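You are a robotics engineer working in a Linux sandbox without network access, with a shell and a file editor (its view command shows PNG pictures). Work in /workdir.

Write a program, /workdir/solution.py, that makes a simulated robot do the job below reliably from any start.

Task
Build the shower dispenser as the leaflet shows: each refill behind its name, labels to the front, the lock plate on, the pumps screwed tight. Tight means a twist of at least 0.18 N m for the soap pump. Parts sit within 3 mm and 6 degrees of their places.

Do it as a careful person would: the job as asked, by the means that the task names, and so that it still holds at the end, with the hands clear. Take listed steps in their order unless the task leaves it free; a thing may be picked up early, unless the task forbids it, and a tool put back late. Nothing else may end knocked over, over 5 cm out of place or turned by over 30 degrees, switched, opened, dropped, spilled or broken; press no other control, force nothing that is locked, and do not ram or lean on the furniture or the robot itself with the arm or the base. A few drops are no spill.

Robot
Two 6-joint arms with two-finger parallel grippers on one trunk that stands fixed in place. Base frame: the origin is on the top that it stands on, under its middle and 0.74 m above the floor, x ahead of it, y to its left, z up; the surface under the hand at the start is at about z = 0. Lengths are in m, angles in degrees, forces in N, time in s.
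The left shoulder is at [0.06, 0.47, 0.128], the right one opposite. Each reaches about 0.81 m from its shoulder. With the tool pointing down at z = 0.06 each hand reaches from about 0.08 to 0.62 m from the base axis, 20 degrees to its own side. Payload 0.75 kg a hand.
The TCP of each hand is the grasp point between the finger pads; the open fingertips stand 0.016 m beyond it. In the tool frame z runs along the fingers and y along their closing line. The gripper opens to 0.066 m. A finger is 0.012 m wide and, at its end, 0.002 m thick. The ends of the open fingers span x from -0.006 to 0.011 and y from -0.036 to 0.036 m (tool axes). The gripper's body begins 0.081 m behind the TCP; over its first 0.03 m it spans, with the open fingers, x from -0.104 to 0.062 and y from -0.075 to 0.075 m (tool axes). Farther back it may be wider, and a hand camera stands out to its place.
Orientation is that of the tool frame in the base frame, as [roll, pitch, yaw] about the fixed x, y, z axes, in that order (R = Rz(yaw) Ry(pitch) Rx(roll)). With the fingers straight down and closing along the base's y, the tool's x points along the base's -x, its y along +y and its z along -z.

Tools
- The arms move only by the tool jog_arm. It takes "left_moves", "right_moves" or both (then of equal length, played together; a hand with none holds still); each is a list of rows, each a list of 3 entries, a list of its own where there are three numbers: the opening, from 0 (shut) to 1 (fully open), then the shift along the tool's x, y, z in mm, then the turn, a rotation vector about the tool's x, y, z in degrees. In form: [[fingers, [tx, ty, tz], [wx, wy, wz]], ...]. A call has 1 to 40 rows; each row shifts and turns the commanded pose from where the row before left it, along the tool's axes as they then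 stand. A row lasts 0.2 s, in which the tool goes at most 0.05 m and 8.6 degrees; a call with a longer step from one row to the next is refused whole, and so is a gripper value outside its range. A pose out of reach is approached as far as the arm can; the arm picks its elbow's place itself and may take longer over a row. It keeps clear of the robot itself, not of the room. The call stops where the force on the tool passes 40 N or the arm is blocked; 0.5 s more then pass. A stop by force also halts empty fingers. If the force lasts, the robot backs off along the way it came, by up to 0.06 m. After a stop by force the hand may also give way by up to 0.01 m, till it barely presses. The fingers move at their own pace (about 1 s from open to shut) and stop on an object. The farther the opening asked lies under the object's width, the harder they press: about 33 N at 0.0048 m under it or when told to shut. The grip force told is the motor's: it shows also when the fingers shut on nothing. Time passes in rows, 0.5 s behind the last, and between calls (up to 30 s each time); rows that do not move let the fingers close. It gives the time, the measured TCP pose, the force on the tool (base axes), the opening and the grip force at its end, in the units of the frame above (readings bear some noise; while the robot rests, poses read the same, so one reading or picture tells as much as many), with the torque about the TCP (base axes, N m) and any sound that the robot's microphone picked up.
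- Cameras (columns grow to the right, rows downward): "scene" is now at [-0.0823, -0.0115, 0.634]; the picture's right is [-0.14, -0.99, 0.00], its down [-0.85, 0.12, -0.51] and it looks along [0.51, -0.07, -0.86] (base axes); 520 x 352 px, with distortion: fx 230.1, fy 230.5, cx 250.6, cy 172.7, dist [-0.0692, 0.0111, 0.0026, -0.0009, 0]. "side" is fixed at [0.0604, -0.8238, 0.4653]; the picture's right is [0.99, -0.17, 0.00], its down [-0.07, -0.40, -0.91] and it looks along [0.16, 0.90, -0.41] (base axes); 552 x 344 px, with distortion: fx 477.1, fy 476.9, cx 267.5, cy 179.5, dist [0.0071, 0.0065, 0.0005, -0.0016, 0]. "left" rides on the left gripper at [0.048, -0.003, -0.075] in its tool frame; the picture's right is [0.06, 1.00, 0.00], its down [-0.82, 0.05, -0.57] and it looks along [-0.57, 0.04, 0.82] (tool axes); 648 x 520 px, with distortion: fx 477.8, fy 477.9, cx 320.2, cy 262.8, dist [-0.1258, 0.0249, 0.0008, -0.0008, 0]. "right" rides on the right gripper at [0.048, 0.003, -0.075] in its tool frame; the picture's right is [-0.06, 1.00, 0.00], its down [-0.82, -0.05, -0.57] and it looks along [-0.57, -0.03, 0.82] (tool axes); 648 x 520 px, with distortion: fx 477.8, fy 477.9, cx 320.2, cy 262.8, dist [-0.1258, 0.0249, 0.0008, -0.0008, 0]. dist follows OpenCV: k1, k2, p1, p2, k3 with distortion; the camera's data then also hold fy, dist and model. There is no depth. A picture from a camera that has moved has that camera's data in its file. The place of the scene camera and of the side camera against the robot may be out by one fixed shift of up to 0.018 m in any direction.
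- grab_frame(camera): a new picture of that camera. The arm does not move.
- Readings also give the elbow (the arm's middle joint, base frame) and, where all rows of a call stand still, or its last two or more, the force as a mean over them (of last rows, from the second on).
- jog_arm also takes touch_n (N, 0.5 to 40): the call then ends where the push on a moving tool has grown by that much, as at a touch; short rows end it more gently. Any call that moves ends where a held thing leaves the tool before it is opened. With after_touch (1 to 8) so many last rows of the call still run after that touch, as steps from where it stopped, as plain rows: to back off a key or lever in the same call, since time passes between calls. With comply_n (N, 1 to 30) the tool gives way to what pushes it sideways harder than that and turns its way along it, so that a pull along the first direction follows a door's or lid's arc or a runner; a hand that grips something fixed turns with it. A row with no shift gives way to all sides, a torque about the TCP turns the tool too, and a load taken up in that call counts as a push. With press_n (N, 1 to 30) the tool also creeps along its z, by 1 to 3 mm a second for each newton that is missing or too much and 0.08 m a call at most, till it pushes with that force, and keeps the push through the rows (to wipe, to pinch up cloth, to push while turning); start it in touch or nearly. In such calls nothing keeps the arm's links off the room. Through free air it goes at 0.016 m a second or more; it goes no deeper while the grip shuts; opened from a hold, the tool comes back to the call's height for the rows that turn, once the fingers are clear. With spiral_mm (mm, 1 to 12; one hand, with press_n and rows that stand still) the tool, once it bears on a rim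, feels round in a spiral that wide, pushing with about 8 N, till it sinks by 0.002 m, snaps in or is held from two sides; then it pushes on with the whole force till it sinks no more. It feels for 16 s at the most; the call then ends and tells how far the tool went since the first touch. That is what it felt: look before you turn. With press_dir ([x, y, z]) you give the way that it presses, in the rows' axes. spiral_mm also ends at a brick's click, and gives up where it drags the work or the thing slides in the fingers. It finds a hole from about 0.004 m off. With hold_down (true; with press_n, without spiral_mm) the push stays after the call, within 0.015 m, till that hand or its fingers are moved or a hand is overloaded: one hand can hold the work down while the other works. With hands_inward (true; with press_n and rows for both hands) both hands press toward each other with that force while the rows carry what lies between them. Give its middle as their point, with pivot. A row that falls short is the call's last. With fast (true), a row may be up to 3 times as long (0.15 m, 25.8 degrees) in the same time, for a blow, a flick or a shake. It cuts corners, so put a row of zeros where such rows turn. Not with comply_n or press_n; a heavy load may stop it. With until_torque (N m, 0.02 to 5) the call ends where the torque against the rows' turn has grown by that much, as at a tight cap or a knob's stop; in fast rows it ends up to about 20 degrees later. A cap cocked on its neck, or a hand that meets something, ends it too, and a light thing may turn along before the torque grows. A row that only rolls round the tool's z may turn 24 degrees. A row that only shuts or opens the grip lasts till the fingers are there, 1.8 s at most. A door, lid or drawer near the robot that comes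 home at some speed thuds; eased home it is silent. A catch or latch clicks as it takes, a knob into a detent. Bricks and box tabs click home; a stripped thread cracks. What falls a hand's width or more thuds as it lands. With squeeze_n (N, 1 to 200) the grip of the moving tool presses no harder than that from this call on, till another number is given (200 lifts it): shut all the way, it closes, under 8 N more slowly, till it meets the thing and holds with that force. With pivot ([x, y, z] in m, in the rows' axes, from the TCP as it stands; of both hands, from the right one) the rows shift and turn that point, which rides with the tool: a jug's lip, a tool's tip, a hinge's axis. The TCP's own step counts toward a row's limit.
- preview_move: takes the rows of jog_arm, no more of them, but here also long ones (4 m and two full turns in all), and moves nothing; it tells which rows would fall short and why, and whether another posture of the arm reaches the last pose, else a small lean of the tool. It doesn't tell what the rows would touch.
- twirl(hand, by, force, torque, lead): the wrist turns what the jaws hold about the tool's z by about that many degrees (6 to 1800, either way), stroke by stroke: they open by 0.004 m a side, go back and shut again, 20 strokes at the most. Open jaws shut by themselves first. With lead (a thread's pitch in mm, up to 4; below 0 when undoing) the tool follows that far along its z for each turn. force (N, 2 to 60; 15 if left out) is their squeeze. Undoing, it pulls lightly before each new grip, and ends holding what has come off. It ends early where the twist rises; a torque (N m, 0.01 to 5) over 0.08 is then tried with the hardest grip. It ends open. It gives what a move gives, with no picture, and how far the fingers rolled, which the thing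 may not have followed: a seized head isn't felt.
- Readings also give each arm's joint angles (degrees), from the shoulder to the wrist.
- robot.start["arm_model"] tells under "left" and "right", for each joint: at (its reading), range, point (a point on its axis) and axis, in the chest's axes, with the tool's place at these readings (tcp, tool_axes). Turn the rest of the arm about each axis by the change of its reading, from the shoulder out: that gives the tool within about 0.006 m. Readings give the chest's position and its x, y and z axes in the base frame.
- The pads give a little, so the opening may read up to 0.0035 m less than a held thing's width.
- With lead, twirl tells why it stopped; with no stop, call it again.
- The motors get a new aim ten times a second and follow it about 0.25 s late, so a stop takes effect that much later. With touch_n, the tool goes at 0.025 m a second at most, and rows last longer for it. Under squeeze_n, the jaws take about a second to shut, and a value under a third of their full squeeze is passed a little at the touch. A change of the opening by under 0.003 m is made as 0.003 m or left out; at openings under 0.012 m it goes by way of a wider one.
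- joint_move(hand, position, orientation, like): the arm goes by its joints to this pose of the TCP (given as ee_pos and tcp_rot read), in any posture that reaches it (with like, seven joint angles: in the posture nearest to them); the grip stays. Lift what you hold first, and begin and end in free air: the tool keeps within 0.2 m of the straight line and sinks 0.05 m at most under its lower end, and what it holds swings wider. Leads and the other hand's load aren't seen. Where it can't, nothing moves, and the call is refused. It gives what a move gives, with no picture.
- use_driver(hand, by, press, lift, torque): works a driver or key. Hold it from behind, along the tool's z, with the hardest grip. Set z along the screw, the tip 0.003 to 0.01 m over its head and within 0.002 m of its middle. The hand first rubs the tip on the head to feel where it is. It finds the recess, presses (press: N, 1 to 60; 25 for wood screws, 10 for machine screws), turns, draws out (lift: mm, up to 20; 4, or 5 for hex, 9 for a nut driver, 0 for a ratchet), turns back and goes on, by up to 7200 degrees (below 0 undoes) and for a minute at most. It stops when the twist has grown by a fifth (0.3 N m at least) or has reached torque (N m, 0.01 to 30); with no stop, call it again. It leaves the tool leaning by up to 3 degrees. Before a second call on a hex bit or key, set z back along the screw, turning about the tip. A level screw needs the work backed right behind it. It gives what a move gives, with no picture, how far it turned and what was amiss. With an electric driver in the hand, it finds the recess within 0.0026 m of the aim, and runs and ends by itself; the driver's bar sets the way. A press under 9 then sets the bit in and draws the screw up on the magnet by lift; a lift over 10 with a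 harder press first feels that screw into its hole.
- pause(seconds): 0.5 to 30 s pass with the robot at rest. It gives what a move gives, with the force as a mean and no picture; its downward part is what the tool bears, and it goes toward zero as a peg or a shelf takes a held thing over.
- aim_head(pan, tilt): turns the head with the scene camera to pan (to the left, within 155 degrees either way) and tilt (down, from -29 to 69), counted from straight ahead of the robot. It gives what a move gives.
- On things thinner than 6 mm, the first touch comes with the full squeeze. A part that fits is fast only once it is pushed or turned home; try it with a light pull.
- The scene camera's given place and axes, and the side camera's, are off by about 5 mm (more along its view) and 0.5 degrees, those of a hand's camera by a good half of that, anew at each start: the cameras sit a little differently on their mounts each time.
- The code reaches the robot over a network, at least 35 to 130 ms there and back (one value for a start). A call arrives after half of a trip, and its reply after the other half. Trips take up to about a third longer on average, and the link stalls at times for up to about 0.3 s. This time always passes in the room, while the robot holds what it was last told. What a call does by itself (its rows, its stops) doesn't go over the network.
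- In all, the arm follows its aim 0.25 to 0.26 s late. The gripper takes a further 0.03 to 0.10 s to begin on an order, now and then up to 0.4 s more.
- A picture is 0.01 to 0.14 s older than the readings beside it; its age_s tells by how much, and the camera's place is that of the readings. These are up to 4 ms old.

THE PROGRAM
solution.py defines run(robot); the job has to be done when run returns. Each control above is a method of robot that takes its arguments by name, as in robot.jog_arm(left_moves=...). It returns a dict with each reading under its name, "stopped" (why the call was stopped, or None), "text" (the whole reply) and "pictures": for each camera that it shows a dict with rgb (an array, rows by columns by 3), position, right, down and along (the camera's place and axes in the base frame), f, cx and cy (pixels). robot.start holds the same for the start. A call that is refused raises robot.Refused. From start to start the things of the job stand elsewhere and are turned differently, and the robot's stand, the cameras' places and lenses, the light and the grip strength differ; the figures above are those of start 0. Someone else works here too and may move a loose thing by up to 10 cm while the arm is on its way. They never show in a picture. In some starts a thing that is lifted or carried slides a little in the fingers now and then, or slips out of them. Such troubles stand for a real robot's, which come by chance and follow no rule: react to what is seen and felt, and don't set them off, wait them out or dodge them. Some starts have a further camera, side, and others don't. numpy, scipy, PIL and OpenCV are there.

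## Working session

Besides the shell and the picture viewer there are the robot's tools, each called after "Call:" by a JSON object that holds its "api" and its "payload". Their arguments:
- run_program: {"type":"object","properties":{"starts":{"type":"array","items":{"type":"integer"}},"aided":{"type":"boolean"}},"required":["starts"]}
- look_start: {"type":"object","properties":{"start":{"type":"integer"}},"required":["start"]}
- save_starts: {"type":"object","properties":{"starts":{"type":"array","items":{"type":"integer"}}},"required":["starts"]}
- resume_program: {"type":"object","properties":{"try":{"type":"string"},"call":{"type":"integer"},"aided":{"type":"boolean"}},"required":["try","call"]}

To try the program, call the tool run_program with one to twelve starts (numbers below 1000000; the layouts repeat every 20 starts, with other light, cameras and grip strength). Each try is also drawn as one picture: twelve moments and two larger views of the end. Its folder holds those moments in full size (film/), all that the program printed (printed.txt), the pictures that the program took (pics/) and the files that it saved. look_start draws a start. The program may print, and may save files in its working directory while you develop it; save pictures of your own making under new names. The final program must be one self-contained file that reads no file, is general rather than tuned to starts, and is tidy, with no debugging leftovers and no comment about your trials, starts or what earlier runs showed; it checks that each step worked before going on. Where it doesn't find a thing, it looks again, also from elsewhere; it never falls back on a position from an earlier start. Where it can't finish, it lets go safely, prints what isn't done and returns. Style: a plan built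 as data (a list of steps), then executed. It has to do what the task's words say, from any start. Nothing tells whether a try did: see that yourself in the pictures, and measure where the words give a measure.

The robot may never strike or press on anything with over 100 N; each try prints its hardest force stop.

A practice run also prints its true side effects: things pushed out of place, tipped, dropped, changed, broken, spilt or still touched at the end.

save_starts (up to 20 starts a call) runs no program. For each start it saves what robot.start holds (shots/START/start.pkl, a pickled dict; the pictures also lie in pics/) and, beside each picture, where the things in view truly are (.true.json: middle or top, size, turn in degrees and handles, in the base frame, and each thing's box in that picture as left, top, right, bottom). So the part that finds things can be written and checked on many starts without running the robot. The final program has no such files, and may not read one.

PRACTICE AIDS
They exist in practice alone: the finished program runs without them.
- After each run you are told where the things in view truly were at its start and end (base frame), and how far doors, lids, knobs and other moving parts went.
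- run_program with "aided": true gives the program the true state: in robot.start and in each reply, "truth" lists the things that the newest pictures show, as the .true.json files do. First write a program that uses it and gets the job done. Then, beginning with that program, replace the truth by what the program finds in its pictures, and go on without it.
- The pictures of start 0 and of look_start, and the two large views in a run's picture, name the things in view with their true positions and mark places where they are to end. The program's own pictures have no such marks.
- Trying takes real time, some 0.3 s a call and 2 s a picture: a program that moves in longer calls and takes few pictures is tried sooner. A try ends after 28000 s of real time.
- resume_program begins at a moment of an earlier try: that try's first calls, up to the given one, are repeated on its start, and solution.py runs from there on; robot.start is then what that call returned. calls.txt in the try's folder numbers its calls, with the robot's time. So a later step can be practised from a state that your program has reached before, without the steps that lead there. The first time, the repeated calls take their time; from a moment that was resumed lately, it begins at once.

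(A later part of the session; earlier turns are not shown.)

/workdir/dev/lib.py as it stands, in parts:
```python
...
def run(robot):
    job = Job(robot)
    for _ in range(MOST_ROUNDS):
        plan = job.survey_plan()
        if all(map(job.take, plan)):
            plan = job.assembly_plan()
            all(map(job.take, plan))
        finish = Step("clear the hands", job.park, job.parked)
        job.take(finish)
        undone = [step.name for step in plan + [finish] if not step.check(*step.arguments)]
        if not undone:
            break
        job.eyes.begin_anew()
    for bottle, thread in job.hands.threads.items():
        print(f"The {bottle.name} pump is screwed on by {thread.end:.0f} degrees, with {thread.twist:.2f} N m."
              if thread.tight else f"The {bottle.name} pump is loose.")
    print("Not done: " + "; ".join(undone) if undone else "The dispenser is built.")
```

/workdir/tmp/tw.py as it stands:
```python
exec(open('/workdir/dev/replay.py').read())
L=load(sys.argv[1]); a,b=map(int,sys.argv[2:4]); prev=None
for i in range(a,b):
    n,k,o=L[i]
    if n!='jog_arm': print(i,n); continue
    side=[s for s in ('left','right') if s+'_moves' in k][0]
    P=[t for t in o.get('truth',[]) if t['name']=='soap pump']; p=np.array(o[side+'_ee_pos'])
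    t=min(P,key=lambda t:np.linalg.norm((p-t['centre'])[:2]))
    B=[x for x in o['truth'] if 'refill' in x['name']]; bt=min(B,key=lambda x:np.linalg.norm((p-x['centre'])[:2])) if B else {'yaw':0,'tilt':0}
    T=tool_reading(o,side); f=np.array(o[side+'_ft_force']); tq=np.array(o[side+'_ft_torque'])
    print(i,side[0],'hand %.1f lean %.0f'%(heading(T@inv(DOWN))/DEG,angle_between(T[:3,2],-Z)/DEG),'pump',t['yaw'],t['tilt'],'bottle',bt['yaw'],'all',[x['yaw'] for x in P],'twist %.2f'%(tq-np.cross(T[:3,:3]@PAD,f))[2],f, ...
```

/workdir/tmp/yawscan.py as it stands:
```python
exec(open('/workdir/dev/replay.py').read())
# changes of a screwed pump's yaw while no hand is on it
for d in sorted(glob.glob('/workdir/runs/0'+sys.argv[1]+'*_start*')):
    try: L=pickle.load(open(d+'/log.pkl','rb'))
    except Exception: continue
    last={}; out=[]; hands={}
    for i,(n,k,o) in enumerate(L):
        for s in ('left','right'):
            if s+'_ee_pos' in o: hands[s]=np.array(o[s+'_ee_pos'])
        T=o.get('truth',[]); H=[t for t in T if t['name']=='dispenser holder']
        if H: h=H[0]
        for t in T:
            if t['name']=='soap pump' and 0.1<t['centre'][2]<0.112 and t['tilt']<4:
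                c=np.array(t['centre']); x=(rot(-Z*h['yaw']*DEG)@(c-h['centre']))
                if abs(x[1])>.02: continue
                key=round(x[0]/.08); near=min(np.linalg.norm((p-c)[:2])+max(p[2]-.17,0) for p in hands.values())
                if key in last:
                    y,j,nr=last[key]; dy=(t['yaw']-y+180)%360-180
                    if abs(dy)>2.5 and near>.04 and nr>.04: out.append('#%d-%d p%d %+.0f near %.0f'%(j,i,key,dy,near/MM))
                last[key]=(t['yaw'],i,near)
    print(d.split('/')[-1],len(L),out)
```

```bash
cd /workdir && export OMP_NUM_THREADS=1 OPENBLAS_NUM_THREADS=1 && python dev/sm.py 030 | sed 's/!The [a-z ]* pump is screwed on by//g; s/ degrees, with//g; s/ N m.!//g' && python tmp/yawscan.py 30
```

```text
== 030_start160

#43 sham-r40 >hold v1.5 P -0 
#89 cond-l30 >hold v1.0 P 2 
#147 body-l10 >hold v1.1 P -1 
#192 lock-r0 >hold v1.2 P -3 
#231 pump-r20 >body v1.5 1 r324 r644 r700 r727(0.07..0.44,max0.44)T 
#343 pump-r10 >cond v1.3 2 r331 r644 r700 r728(0.06..0.44,max0.44)T 
#440 pump-r20 >sham v1.2 2 r314 r636 r701 r727(0.12..0.44,max0.44)T !#537   REVIEW sham -0.2 sd 0.6 True! !#539   REVIEW body -0.9 sd 0.6 True! !#541   REVIEW cond -0.9 sd 0.6 True!  727 0.32  728 0.33  727 0.31 !The dispenser is built.! !END calls 543 cpu 130!
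low: 
== 030_start161

#41 sham-l0 >None 0 
#67 sham-l50 >hold v1.0 P 1 
#105 cond-l30 >hold v1.6 P 23 P 23 P 23 P 1 
#221 body-l10 >hold v0.9 P 0 
#276 lock-r0 >hold v2.8 P -2 
#314 pump-r20 >body v1.5 1 l157 l314 l485 r605 r699 r727(0.08..0.41,max0.41)T 
#443 pump-r10 >cond v1.2 1 r330 r652 r700 r743(0.08..0.30,max0.35) r744(0.42..0.45,max0.47) r744(0.44..0.44,max0.55)T 
#584 pump-r10 >sham v0.8 1 r329 r660 r700 r726(0.06..0.40,max0.40)T !#675   REVIEW sham -0.3 sd 0.6 True! !#677   REVIEW body -0.1 sd 0.6 True! !#679   REVIEW cond 0.1 sd 0.7 True!  727 0.31  744 0.45  726 0.32 !The dispenser is built.! !END calls 681 cpu 157!
low: 
== 030_start162

#35 body-l30 >hold v1.2 P 21 P -0 
#93 cond-l10 >hold v0.8 P 1 
#134 sham-l0 >hold v0.4 0 
#174 lock-r10 >hold v1.2 P 0 
#215 pump-r20 >sham v1.2 1 r321 r651 r699 r715(0.09..0.18,max0.18) r728(0.11..0.50,max0.50) r732(0.56..0.56,max0.81)T 
#347 pump-r10 >cond v1.4 0 r321 r643 r699 r728(0.09..0.52,max0.52)T 
#441 pump-r10 >body v0.8 1 r323 r644 r699 r728(0.09..0.52,max0.52)T !#534   REVIEW sham 0.0 sd 0.7 True! !#536   REVIEW body 0.2 sd 0.6 True! !#538   REVIEW cond -0.6 sd 0.6 True!  732 0.71  728 0.40  728 0.37 !The dispenser is built.! !END calls 540 cpu 136!
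low: #109holde0.39 #121holde0.44
== 030_start163

#37 body-r30 >hold v0.8 P -0 
#91 cond-l0 >None 0 
#120 cond-l40 >hold v1.8 P 23 P -0 
#185 sham-l20 >hold v1.2 P 1 
#238 lock-r0 >hold v1.3 P -1 
#276 pump-r20 >sham v1.2 2 r321 r644 r699 r728(0.06..0.45,max0.45)T 
#373 pump-r0 >cond v0.6 1 !# 414 jog_arm STOP stopped in row 8 (right hand): the torque grew by the amount asked; the commanded pose is n! r42 r335 r656 r699 r728(0.09..0.44,max0.44)T 
#472 pump-r10 >body v1.0 1 r329 r660 r700 r728(0.07..0.51,max0.51)T !#566   REVIEW sham 15.4 sd 0.7 False! r743(0.58..0.58,max0.74) r743(0.48..0.50,max0.64)T !#598   REVIEW sham -0.1 sd 0.6 True! !#600   REVIEW body -0.0 sd 0.5 True! !#602   REVIEW cond -0.8 sd 0.6 True!  743 0.54  728 0.33  728 0.41 !The dispenser is built.! !END calls 604 cpu 155!
low: 
== 030_start164

#35 body-l30 >hold v0.5 2 
#78 cond-l10 >hold v0.6 0 
#114 sham-l0 >hold v1.3 P 0 
#162 lock-l10 >hold v1.3 P -2 
#203 pump-r0 >pump v0.6 0 
#238 pump-r50 >sham v0.7 2 l240 l563 l699 l745(0.09..0.14,max0.19) l777(0.11..0.51,max0.51) l778(0.38..0.51,max0.59)T 
#401 pump-r30 >cond v1.2 2 r158 l307 l464 l622 l696 l729(0.08..0.48,max0.48)T 
#561 pump-r10 >body v0.6 1 r315 r644 r699 r727(0.07..0.47,max0.47)T !#668   REVIEW sham 0.3 sd 0.9 True! !#670   REVIEW body -0.3 sd 0.5 True! !#672   REVIEW cond 18.1 sd 0.6 False! r746(0.38..0.41,max0.48) r746(0.26..0.26,max0.59)T !#711   REVIEW sham 0.0 sd 0.7 True! !#713   REVIEW body -0.6 sd 0.6 True! !#715   REVIEW cond 0.2 sd 0.7 True!  778 0.47  746 0.48  727 0.37 !The dispenser is built.! !END calls 717 cpu 153!
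low: 
== 030_start165

#44 sham-l10 !#55 SLID shampoo [ 0.76  0.13 25.04] 0! >hold v0.5 -0 
#83 cond-l10 >hold v0.4 0 
#117 body-l0 >hold v0.9 P -0 
#163 lock-l30 >hold v1.0 P 2 
#199 pump-r30 >body !#219 SLID pump [ 0.27 -0.16  3.77] 1! v1.3 2 l241 l562 l701 l744(0.07..0.54,max0.54) l746(0.43..0.59,max0.61)T 
#333 pump-r10 >cond !#352 SLID pump [-0.03  0.06  0.05] 6! v0.7 0 r299 r621 r700 r741(0.12..0.45,max0.45) r743(0.37..0.51,max0.56)T 
#452 pump-r0 !#463 SLID pump [ 0.76  0.89 -0.07] 7! >sham !#467 SLID pump [ 0.13 -0.12  0.26] 6! v0.6 1 r300 r622 r700 r744(0.09..0.45,max0.45) r745(0.51..0.52,max0.61)T !#558   REVIEW sham 0.0 sd 0.5 True! !#560   REVIEW body -0.3 sd 0.7 True! !#562   REVIEW cond -0.7 sd 0.5 True!  746 0.48  743 0.43  745 0.51 !The dispenser is built.! !END calls 564 cpu 142!
low: 
== 030_start166

#45 body-r40 >hold v0.7 -0 
#84 cond-l20 >hold v0.5 0 
#125 sham-l10 >hold !#141 SLID shampoo [-0.21 -0.01 10.44] 1! v0.6 0 
#166 lock-r0 >hold v1.1 P -1 
#204 pump-r20 >sham v1.2 1 r315 r644 r699 r743(0.10..0.52,max0.52) r744(0.44..0.44,max0.50)T 
#323 pump-r0 >cond v0.5 1 r315 r635 r700 r726(0.07..0.49,max0.49)T 
#411 pump-r0 >body v0.6 1 r323 r645 r699 r729(0.09..0.56,max0.56)T !#507   REVIEW sham 0.1 sd 0.6 True! !#509   REVIEW body 1.5 sd 0.6 True! !#511   REVIEW cond -0.0 sd 0.6 True!  744 0.39  726 0.35  729 0.42 !The dispenser is built.! !END calls 513 cpu 134!
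low: 
== 030_start167

#37 sham-l20 >hold v0.8 P 1 
#80 cond-l10 >hold v1.0 P -1 
#118 body-l0 >hold v0.4 0 
#153 lock-l10 >hold v0.8 P 0 
#200 pump-r40 >body v1.8 0 l271 l592 l700 l729(0.08..0.51,max0.51)T 
#313 pump-r20 >cond v0.9 0 l269 l590 l699 l742(0.10..0.50,max0.50) l745(0.56..0.59,max0.71)T 
#440 pump-r10 >sham v1.4 1 r315 r636 r700 r728(0.08..0.47,max0.47)T !#539   REVIEW sham 0.0 sd 0.6 True! !#541   REVIEW body -0.0 sd 0.6 True! !#543   REVIEW cond -0.4 sd 0.5 True!  729 0.38  745 0.59  728 0.34 !The dispenser is built.! !END calls 545 cpu 128!
low: 
== 030_start168

#43 body-l20 >hold v0.6 -0 
#78 cond-l0 >hold v0.4 -0 
#114 sham-l0 >hold v1.2 P -1 
#163 lock-l0 >hold v1.2 P -2 
#200 pump-r0 >pump v0.5 1 
#238 pump-r60 >sham v0.6 1 l256 l571 l700 l744(0.06..0.26,max0.40) l744(0.53..0.53,max0.69) l744(0.42..0.45,max0.59)T 
#365 pump-r30 !#380 SLID pump [-0.17  0.07 -0.94] 5! >cond v1.2 83 !#396 SLID pump [ 0.06 -0.3   0.26] 5! P 2 l255 l577 l699 l744(0.12..0.50,max0.50) l747(0.57..0.58,max0.81)T 
#511 pump-r10 >body v0.6 1 r322 r652 r699 r728(0.11..0.43,max0.43)T !#613   REVIEW sham 0.9 sd 1.1 True! !#615   REVIEW body -0.4 sd 0.6 True! !#617   REVIEW cond -0.2 sd 0.7 True!  744 0.46  747 0.63  728 0.31 !The dispenser is built.! !END calls 619 cpu 145!
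low: 
== 030_start169

#37 sham-l10 >hold v0.5 -0 
#65 cond-l0 >hold v0.4 -0 
#99 body-l0 >hold v0.8 P -0 
#145 lock-l0 >hold v1.2 P -2 
#183 pump-r40 >body v1.5 9 P 4 l247 l567 l700 l727(0.07..0.51,max0.51)T 
#319 pump-r20 >cond v0.9 1 l254 l584 l700 l746(0.06..0.10,max0.17) l762(0.12..0.50,max0.50) l762(0.42..0.42,max0.55)T 
#460 pump-r10 >sham v1.1 2 r323 r646 r701 r728(0.11..0.43,max0.43)T !#561   REVIEW sham -0.1 sd 0.5 True! !#563   REVIEW body -0.3 sd 0.7 True! !#565   REVIEW cond -0.9 sd 0.7 True!  727 0.37  762 0.45  728 0.31 !The dispenser is built.! !END calls 567 cpu 134!
low: 
== 030_start170

#41 body-l30 >hold v0.6 -1 
#81 cond-l10 >hold !put the conditioner behind its name: the conditioner is not where it was! >hold !put the conditioner behind its name: the conditioner is not where it was! !#104 SHED conditioner! -9 D:conditioner 0.81 D:conditioner+ 0.92 
#128 cond-l60 >None -1 
#158 cond-l10 >hold !#173 SLID conditioner [ 0.32 -0.01  9.76] 1! v0.6 -1 
#187 sham-l0 >hold v1.2 P -1 
#225 lock-l10 >hold v1.3 P -1 
#265 pump-r0 >pump v0.6 -8 !#300 SLID pump [ 0.   -1.32 -7.57] 2! 
#303 pump-r40 !#315 SLID pump [-0.4  -0.38 -0.11] 4! >sham v1.3 1 l248 l578 l698 l743(0.11..0.54,max0.54) l743(0.35..0.35,max0.45)T 
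#433 pump-r10 >cond v1.4 2 r299 r618 r699 r745(0.10..0.14,max0.18) r784(0.11..0.45,max0.45) r785(0.41..0.41,max0.55)T 
#582 pump-r0 >body v0.6 1 r308 r629 r699 r728(0.12..0.48,max0.48)T !#681   REVIEW sham -0.5 sd 0.6 True! !#683   REVIEW body -0.1 sd 0.7 True! !#685   REVIEW cond 0.4 sd 0.5 True!  743 0.32  785 0.41  728 0.34 !The dispenser is built.! !END calls 687 cpu 181!
low: #93condi0.10 #100condi0.09
== 030_start171

#43 body-r50 >hold v1.0 P -0 
#97 cond-l20 >hold v0.5 -0 
#149 sham-l0 >hold v0.4 0 
#191 lock-r0 >hold v1.0 P -2 
#243 pump-r30 >sham !#261 SLID pump [-0.03 -0.1   5.99] 5! v2.5 P 1 l264 l586 l699 l728(0.12..0.49,max0.49)T 
#356 pump-r10 >cond v0.6 2 r322 r644 r700 r728(0.10..0.48,max0.48)T 
#459 pump-r0 >body v0.6 1 r321 r643 r699 r743(0.09..0.40,max0.40) r744(0.40..0.40,max0.53) r745(0.38..0.38,max0.47)T !#601   REVIEW sham -0.1 sd 0.5 True! !#603   REVIEW body -0.1 sd 0.5 True! !#605   REVIEW cond -0.6 sd 0.6 True!  728 0.35  728 0.35  745 0.36 !The dispenser is built.! !END calls 607 cpu 136!
low: 
030_start160 543 []
030_start161 681 []
030_start162 540 []
030_start163 604 ['#558-559 p-1 -16 near 160']
030_start164 717 ['#595-596 p0 -18 near 88']
030_start165 564 []
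030_start166 513 []
030_start167 545 []
030_start168 619 []
030_start169 567 []
030_start170 687 []
030_start171 607 []
```

```bash
cd /workdir && export OMP_NUM_THREADS=1 OPENBLAS_NUM_THREADS=1 && python tmp/tw.py 030_start163 545 590 | cut -c1-160; python tmp/tw.py 030_start164 590 598 | cut -c1-160;  python tmp/tw.py 030_start164 676 708 | cut -c1-160; python tmp/tw.py 030_start163 410 424 | cut -c1-160
```

```text
545 r hand 45.2 lean 1 pump -58.0 0 bottle -87.0 all [-58.0, -85.0, -85.0] twist -0.05 [-0.2  1.   2.6] open 0.049 0.1
546 r hand 45.3 lean 1 pump -58.0 0 bottle -87.0 all [-58.0, -85.0, -85.0] twist -0.09 [2.  0.4 4.4] open 0.0291 33.2
547 r hand 43.1 lean 1 pump -60.0 0 bottle -87.0 all [-60.0, -85.0, -85.0] twist 0.09 [2.6 1.7 6.6] open 0.0291 32.9
548 r hand 40.7 lean 1 pump -62.0 0 bottle -87.0 all [-62.0, -85.0, -85.0] twist 0.08 [2.7 0.9 6. ] open 0.0291 32.7
549 r hand 38.1 lean 1 pump -65.0 0 bottle -87.0 all [-65.0, -85.0, -85.0] twist 0.12 [ 2.2 -0.1  6.4] open 0.0291 33.3
550 r hand 35.7 lean 2 pump -67.0 0 bottle -87.0 all [-67.0, -85.0, -85.0] twist 0.11 [3.  1.5 5.9] open 0.0291 32.7
551 r hand 33.2 lean 2 pump -70.0 0 bottle -87.0 all [-70.0, -85.0, -85.0] twist 0.11 [3.4 1.1 5.6] open 0.0291 33.3
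552 r hand 30.8 lean 1 pump -72.0 0 bottle -87.0 all [-72.0, -85.0, -85.0] twist 0.12 [3.8 3.4 6.9] open 0.0291 33.8
553 r hand 28.7 lean 1 pump -74.0 0 bottle -87.0 all [-74.0, -85.0, -85.0] twist 0.10 [1.3 1.2 5.3] open 0.0291 32.9
554 r hand 26.0 lean 1 pump -77.0 0 bottle -87.0 all [-77.0, -85.0, -85.0] twist 0.07 [1.9 1.8 5. ] open 0.0291 32.8
555 r hand 23.5 lean 1 pump -80.0 0 bottle -87.0 all [-80.0, -85.0, -85.0] twist 0.12 [1.8 1.5 5.4] open 0.0291 33.5
556 r hand 21.3 lean 1 pump -82.0 0 bottle -87.0 all [-82.0, -85.0, -85.0] twist 0.15 [1.2 0.  3.4] open 0.0291 32.8
557 r hand 19.1 lean 1 pump -84.0 0 bottle -87.0 all [-84.0, -85.0, -85.0] twist 0.32 [1.3 0.6 6.3] open 0.0291 32.9
558 r hand 17.1 lean 1 pump -86.0 0 bottle -87.0 all [-86.0, -85.0, -85.0] twist 0.51 [2.1 0.4 5.3] open 0.0291 33.1
559 r hand 15.9 lean 1 pump -86.0 0 bottle -87.0 all [-86.0, -85.0, -101.0] twist 0.04 [1.1 0.8 2.2] open 0.0491 0.0
560 r hand 15.7 lean 2 pump -86.0 0 bottle -87.0 all [-86.0, -85.0, -101.0] twist 0.09 [-0.2 -0.8 -3.3] open 0.0491 0.0
561 grab_frame
562 r hand 15.7 lean 2 pump -86.0 0 bottle -87.0 all [-86.0, -85.0, -101.0] twist -0.02 [ 1.6  2.  -3.6] open 0.066 0.0
563 r hand 15.4 lean 2 pump -86.0 0 bottle -87.0 all [-86.0, -85.0, -101.0] twist 0.02 [-7.6 -6.4 -5.3] open 0.066 0.1
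564 r hand 27.8 lean 22 pump -85.0 0 bottle -87.0 all [-86.0, -85.0, -101.0] twist 0.03 [5.1 8.9 3.7] open 0.066 0.0
565 r hand 27.8 lean 21 pump -85.0 0 bottle -87.0 all [-86.0, -85.0, -101.0] twist -0.05 [3.4 6.6 2.7] open 0.066 0.1
566 grab_frame
567 r hand 27.8 lean 21 pump -85.0 0 bottle -87.0 all [-86.0, -85.0, -101.0] twist -0.09 [4.2 8.3 3.4] open 0.049 0.1
568 r hand -179.0 lean 5 pump -101.0 0 bottle -87.0 all [-86.0, -85.0, -101.0] twist -0.02 [ -9.6 -11.3  -7.5] open 0.049 0.1
569 r hand -178.2 lean 4 pump -101.0 0 bottle -87.0 all [-86.0, -85.0, -101.0] twist -0.01 [ -8.2 -12.6  -5.7] open 0.049 0.0
570 grab_frame
571 r hand -178.1 lean 1 pump -101.0 0 bottle -87.0 all [-86.0, -85.0, -101.0] twist -0.06 [0.9 1.3 3.2] open 0.049 0.1
572 r hand -178.1 lean 2 pump -101.0 0 bottle -87.0 all [-86.0, -85.0, -101.0] twist -0.14 [-7.7 -9.1 -0.2] open 0.0291 33.3
573 r hand -179.5 lean 1 pump -101.0 0 bottle -87.0 all [-86.0, -85.0, -101.0] twist 0.65 [ -6.  -10.2  -0.5] open 0.0291 32.7
574 r hand 178.4 lean 1 pump -101.0 0 bottle -87.0 all [-86.0, -85.0, -101.0] twist 0.75 [-4.1 -7.1  0. ] open 0.0293 32.9
575 r hand 175.8 lean 1 pump -101.0 0 bottle -87.0 all [-86.0, -85.0, -101.0] twist 0.67 [ -6.8 -11.   -2.8] open 0.0294 32.8
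576 r hand 173.3 lean 1 pump -101.0 0 bottle -87.0 all [-86.0, -85.0, -101.0] twist 0.57 [6.4 6.2 6.6] open 0.0296 32.8
577 r hand 170.9 lean 1 pump -101.0 0 bottle -87.0 all [-86.0, -85.0, -101.0] twist 0.58 [ -5.3 -10.6  -1. ] open 0.0296 33.0
578 r hand 170.0 lean 1 pump -101.0 0 bottle -87.0 all [-86.0, -85.0, -101.0] twist 0.05 [-4.3 -5.7 -0.8] open 0.0488 0.0
579 r hand 169.4 lean 3 pump -101.0 0 bottle -87.0 all [-86.0, -85.0, -101.0] twist 0.06 [ -8.7 -14.   -5.7] open 0.0488 0.1
580 grab_frame
581 r hand -177.8 lean 4 pump -101.0 0 bottle -87.0 all [-86.0, -85.0, -101.0] twist -0.12 [ 9.7 15.2  5.4] open 0.0488 0.1
582 grab_frame
583 r hand -178.3 lean 1 pump -101.0 0 bottle -87.0 all [-86.0, -85.0, -101.0] twist 0.07 [2.3 2.2 3.2] open 0.0488 0.0
584 r hand -178.4 lean 1 pump -101.0 0 bottle -87.0 all [-86.0, -85.0, -101.0] twist 0.08 [-10.4 -11.9  -3.7] open 0.0488 0.1
585 r hand -178.5 lean 1 pump -101.0 0 bottle -87.0 all [-86.0, -85.0, -101.0] twist 0.07 [ -6.8 -11.1  -4.1] open 0.0488 0.0
586 r hand -178.5 lean 1 pump -101.0 0 bottle -87.0 all [-86.0, -85.0, -101.0] twist 0.03 [6.1 7.6 8.6] open 0.0295 32.8
587 r hand -179.7 lean 1 pump -101.0 0 bottle -87.0 all [-86.0, -85.0, -101.0] twist 0.47 [5.9 7.1 7.8] open 0.0295 33.3
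588 r hand 178.2 lean 1 pump -101.0 0 bottle -87.0 all [-86.0, -85.0, -101.0] twist 0.62 [ 1.  -1.8  0.5] open 0.0295 33.6
589 r hand 176.0 lean 1 pump -101.0 0 bottle -87.0 all [-86.0, -85.0, -101.0] twist 0.64 [-1.1 -2.   1.4] open 0.0296 33.2
590 r hand 22.2 lean 9 pump -96.0 0 bottle -105.0 all [-154.0, -96.0, -105.0] twist 0.04 [5.9 9.1 3.1] open 0.0298 33.2
591 r hand 22.4 lean 9 pump -96.0 0 bottle -105.0 all [-154.0, -96.0, -105.0] twist 0.08 [6.1 8.9 1.8] open 0.0298 33.0
592 r hand 22.2 lean 10 pump -97.0 1 bottle -105.0 all [-154.0, -97.0, -105.0] twist 0.08 [-0.3 -2.   0.3] open 0.0298 33.2
593 r hand 22.6 lean 10 pump -96.0 1 bottle -105.0 all [-154.0, -96.0, -105.0] twist 0.07 [1.3 0.7 2.6] open 0.0298 32.9
594 r hand 22.7 lean 10 pump -96.0 1 bottle -105.0 all [-154.0, -96.0, -105.0] twist 0.08 [1.3 0.8 2. ] open 0.0298 33.0
595 r hand 22.8 lean 10 pump -96.0 1 bottle -105.0 all [-154.0, -96.0, -105.0] twist 0.08 [1.3 0.4 2.7] open 0.0298 33.0
596 r hand 22.8 lean 10 pump -96.0 1 bottle -104.0 all [-154.0, -96.0, -123.0] twist 0.07 [2.8 1.5 2. ] open 0.0298 33.1
597 r hand 22.9 lean 10 pump -96.0 0 bottle -104.0 all [-154.0, -96.0, -123.0] twist 0.01 [ 3.1  4.1 11. ] open 0.0298 32.8
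676 r hand 123.3 lean 18 pump -123.0 0 bottle -106.0 all [-154.0, -102.0, -123.0] twist -0.10 [ -9.7 -10.7  -5. ] open 0.049 0.0
677 r hand 123.6 lean 18 pump -123.0 0 bottle -106.0 all [-154.0, -102.0, -123.0] twist -0.03 [-4.9 -5.9 -1.9] open 0.049 0.1
678 r hand 123.9 lean 18 pump -123.0 0 bottle -106.0 all [-154.0, -102.0, -123.0] twist -0.07 [-7.6 -9.6 -1.3] open 0.049 0.1
679 r hand 124.0 lean 17 pump -123.0 0 bottle -106.0 all [-154.0, -102.0, -123.0] twist 0.08 [-7.5 -8.8 -3.2] open 0.049 0.1
680 r hand 124.1 lean 17 pump -123.0 0 bottle -106.0 all [-154.0, -102.0, -123.0] twist -0.07 [ -9.1 -10.3  -3.6] open 0.049 0.1
681 r hand 124.1 lean 17 pump -123.0 0 bottle -106.0 all [-154.0, -102.0, -123.0] twist -0.11 [-4.1 -5.4  0.1] open 0.0298 33.1
682 r hand 122.5 lean 17 pump -123.0 0 bottle -106.0 all [-154.0, -102.0, -123.0] twist 0.47 [ 9.9 10.7  4.3] open 0.0298 33.3
683 r hand 120.0 lean 17 pump -123.0 0 bottle -106.0 all [-154.0, -102.0, -123.0] twist 0.38 [10.7 10.4  4.3] open 0.0299 33.0
684 r hand 117.5 lean 17 pump -123.0 0 bottle -106.0 all [-154.0, -102.0, -123.0] twist 0.48 [10.2  9.7  3.5] open 0.0299 33.2
685 r hand 115.0 lean 17 pump -123.0 0 bottle -106.0 all [-154.0, -102.0, -123.0] twist 0.39 [10.1  9.6  4.7] open 0.0299 32.8
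686 r hand 112.3 lean 17 pump -123.0 0 bottle -106.0 all [-154.0, -102.0, -123.0] twist 0.41 [9.8 8.8 3.3] open 0.0298 32.8
687 r hand 112.3 lean 17 pump -123.0 0 bottle -106.0 all [-154.0, -102.0, -123.0] twist 0.02 [1.2 2.6 0.7] open 0.0488 0.0
688 r hand 111.8 lean 17 pump -123.0 0 bottle -106.0 all [-154.0, -102.0, -123.0] twist 0.02 [ 2.3  1.6 -4.1] open 0.0488 0.0
689 grab_frame
690 r hand 111.4 lean 17 pump -123.0 0 bottle -106.0 all [-154.0, -102.0, -123.0] twist 0.02 [ 0.2  0.6 -3.2] open 0.0488 0.0
691 r hand -56.3 lean 10 pump -123.0 0 bottle -106.0 all [-154.0, -102.0, -123.0] twist 0.12 [6.2 5.5 1.4] open 0.0488 0.1
692 r hand -56.5 lean 10 pump -123.0 0 bottle -106.0 all [-154.0, -102.0, -123.0] twist -0.12 [ -9.3 -10.9  -3.9] open 0.0488 0.0
693 grab_frame
694 r hand -56.5 lean 10 pump -123.0 0 bottle -106.0 all [-154.0, -102.0, -123.0] twist -0.01 [ 9.9 10.7  3.8] open 0.0488 0.0
695 r hand -57.1 lean 8 pump -123.0 0 bottle -106.0 all [-154.0, -102.0, -123.0] twist 0.03 [-10.2 -12.4  -4.2] open 0.0488 0.0
696 r hand -57.1 lean 7 pump -123.0 0 bottle -106.0 all [-154.0, -102.0, -123.0] twist -0.08 [ -8.6 -12.4  -4.3] open 0.0488 0.0
697 r hand -56.9 lean 7 pump -123.0 0 bottle -106.0 all [-154.0, -102.0, -123.0] twist -0.03 [6.4 8.  7.3] open 0.0296 33.4
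698 r hand -58.2 lean 7 pump -123.0 0 bottle -106.0 all [-154.0, -102.0, -123.0] twist 0.59 [11.4 10.8  5.2] open 0.0298 32.5
699 r hand -60.5 lean 7 pump -123.0 0 bottle -106.0 all [-154.0, -102.0, -123.0] twist 0.54 [11.3 11.8  4.3] open 0.0298 32.3
700 r hand -62.2 lean 7 pump -123.0 0 bottle -106.0 all [-154.0, -102.0, -123.0] twist 0.55 [11.  12.2  4.2] open 0.0298 32.3
701 r hand -64.7 lean 7 pump -123.0 0 bottle -106.0 all [-154.0, -102.0, -123.0] twist 0.46 [6.9 7.5 2.2] open 0.0298 33.0
702 r hand -67.1 lean 7 pump -123.0 0 bottle -106.0 all [-154.0, -102.0, -123.0] twist 0.48 [11.6 11.8  4.7] open 0.0298 33.7
703 r hand -69.6 lean 7 pump -123.0 0 bottle -106.0 all [-154.0, -102.0, -123.0] twist 0.26 [ 4.8  4.1 -0.3] open 0.0298 32.7
704 r hand -70.0 lean 7 pump -123.0 0 bottle -106.0 all [-154.0, -102.0, -123.0] twist 0.16 [ 8.5 10.   1.3] open 0.0487 0.0
705 r hand -69.6 lean 9 pump -123.0 0 bottle -106.0 all [-154.0, -102.0, -123.0] twist -0.11 [ 2.   2.9 -2.5] open 0.0487 0.0
706 grab_frame
707 r hand -69.6 lean 9 pump -123.0 0 bottle -106.0 all [-154.0, -102.0, -123.0] twist 0.05 [-0.5 -1.6 -1.4] open 0.0658 0.0
410 r hand -147.5 lean 1 pump -77.0 0 bottle -85.0 all [6.0, -77.0, -85.0] twist -0.05 [-6.5 -8.6 -5.1] open 0.0488 0.2
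411 grab_frame
412 r hand -146.8 lean 1 pump -77.0 0 bottle -85.0 all [6.0, -77.0, -85.0] twist -0.08 [-2.7 -2.1 -0.1] open 0.0488 0.1
413 r hand -146.7 lean 1 pump -77.0 0 bottle -85.0 all [6.0, -77.0, -85.0] twist -0.07 [-1.8 -1.3  2.2] open 0.0296 32.9
414 r hand 169.9 lean 2 pump -120.0 0 bottle -86.0 all [6.0, -120.0, -85.0] twist -0.13 [0.6 1.  0.9] open 0.0296 33.3
415 r hand 170.0 lean 2 pump -119.0 0 bottle -85.0 all [6.0, -119.0, -85.0] twist -0.01 [ 0.3 -0.3 -0.3] open 0.0486 0.1
416 r hand 169.7 lean 2 pump -119.0 0 bottle -85.0 all [6.0, -119.0, -85.0] twist -0.00 [-5.8 -6.8 -4.2] open 0.0486 0.1
417 grab_frame
418 r hand 178.6 lean 1 pump -119.0 0 bottle -85.0 all [6.0, -119.0, -85.0] twist -0.09 [-4.1 -3.1 -1.5] open 0.0486 0.0
419 grab_frame
420 r hand 178.7 lean 1 pump -119.0 0 bottle -85.0 all [6.0, -119.0, -85.0] twist 0.01 [1.2 0.9 2.9] open 0.0486 0.1
421 r hand 178.7 lean 1 pump -119.0 0 bottle -85.0 all [6.0, -119.0, -85.0] twist 0.10 [1.8 1.2 2.9] open 0.0486 0.0
422 r hand 178.9 lean 1 pump -119.0 0 bottle -85.0 all [6.0, -119.0, -85.0] twist -0.05 [7.1 6.9 1.7] open 0.0486 0.1
423 r hand 178.9 lean 1 pump -119.0 1 bottle -85.0 all [6.0, -119.0, -85.0] twist 0.07 [ 1.5  2.1 -0.4] open 0.0298 33.1
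```

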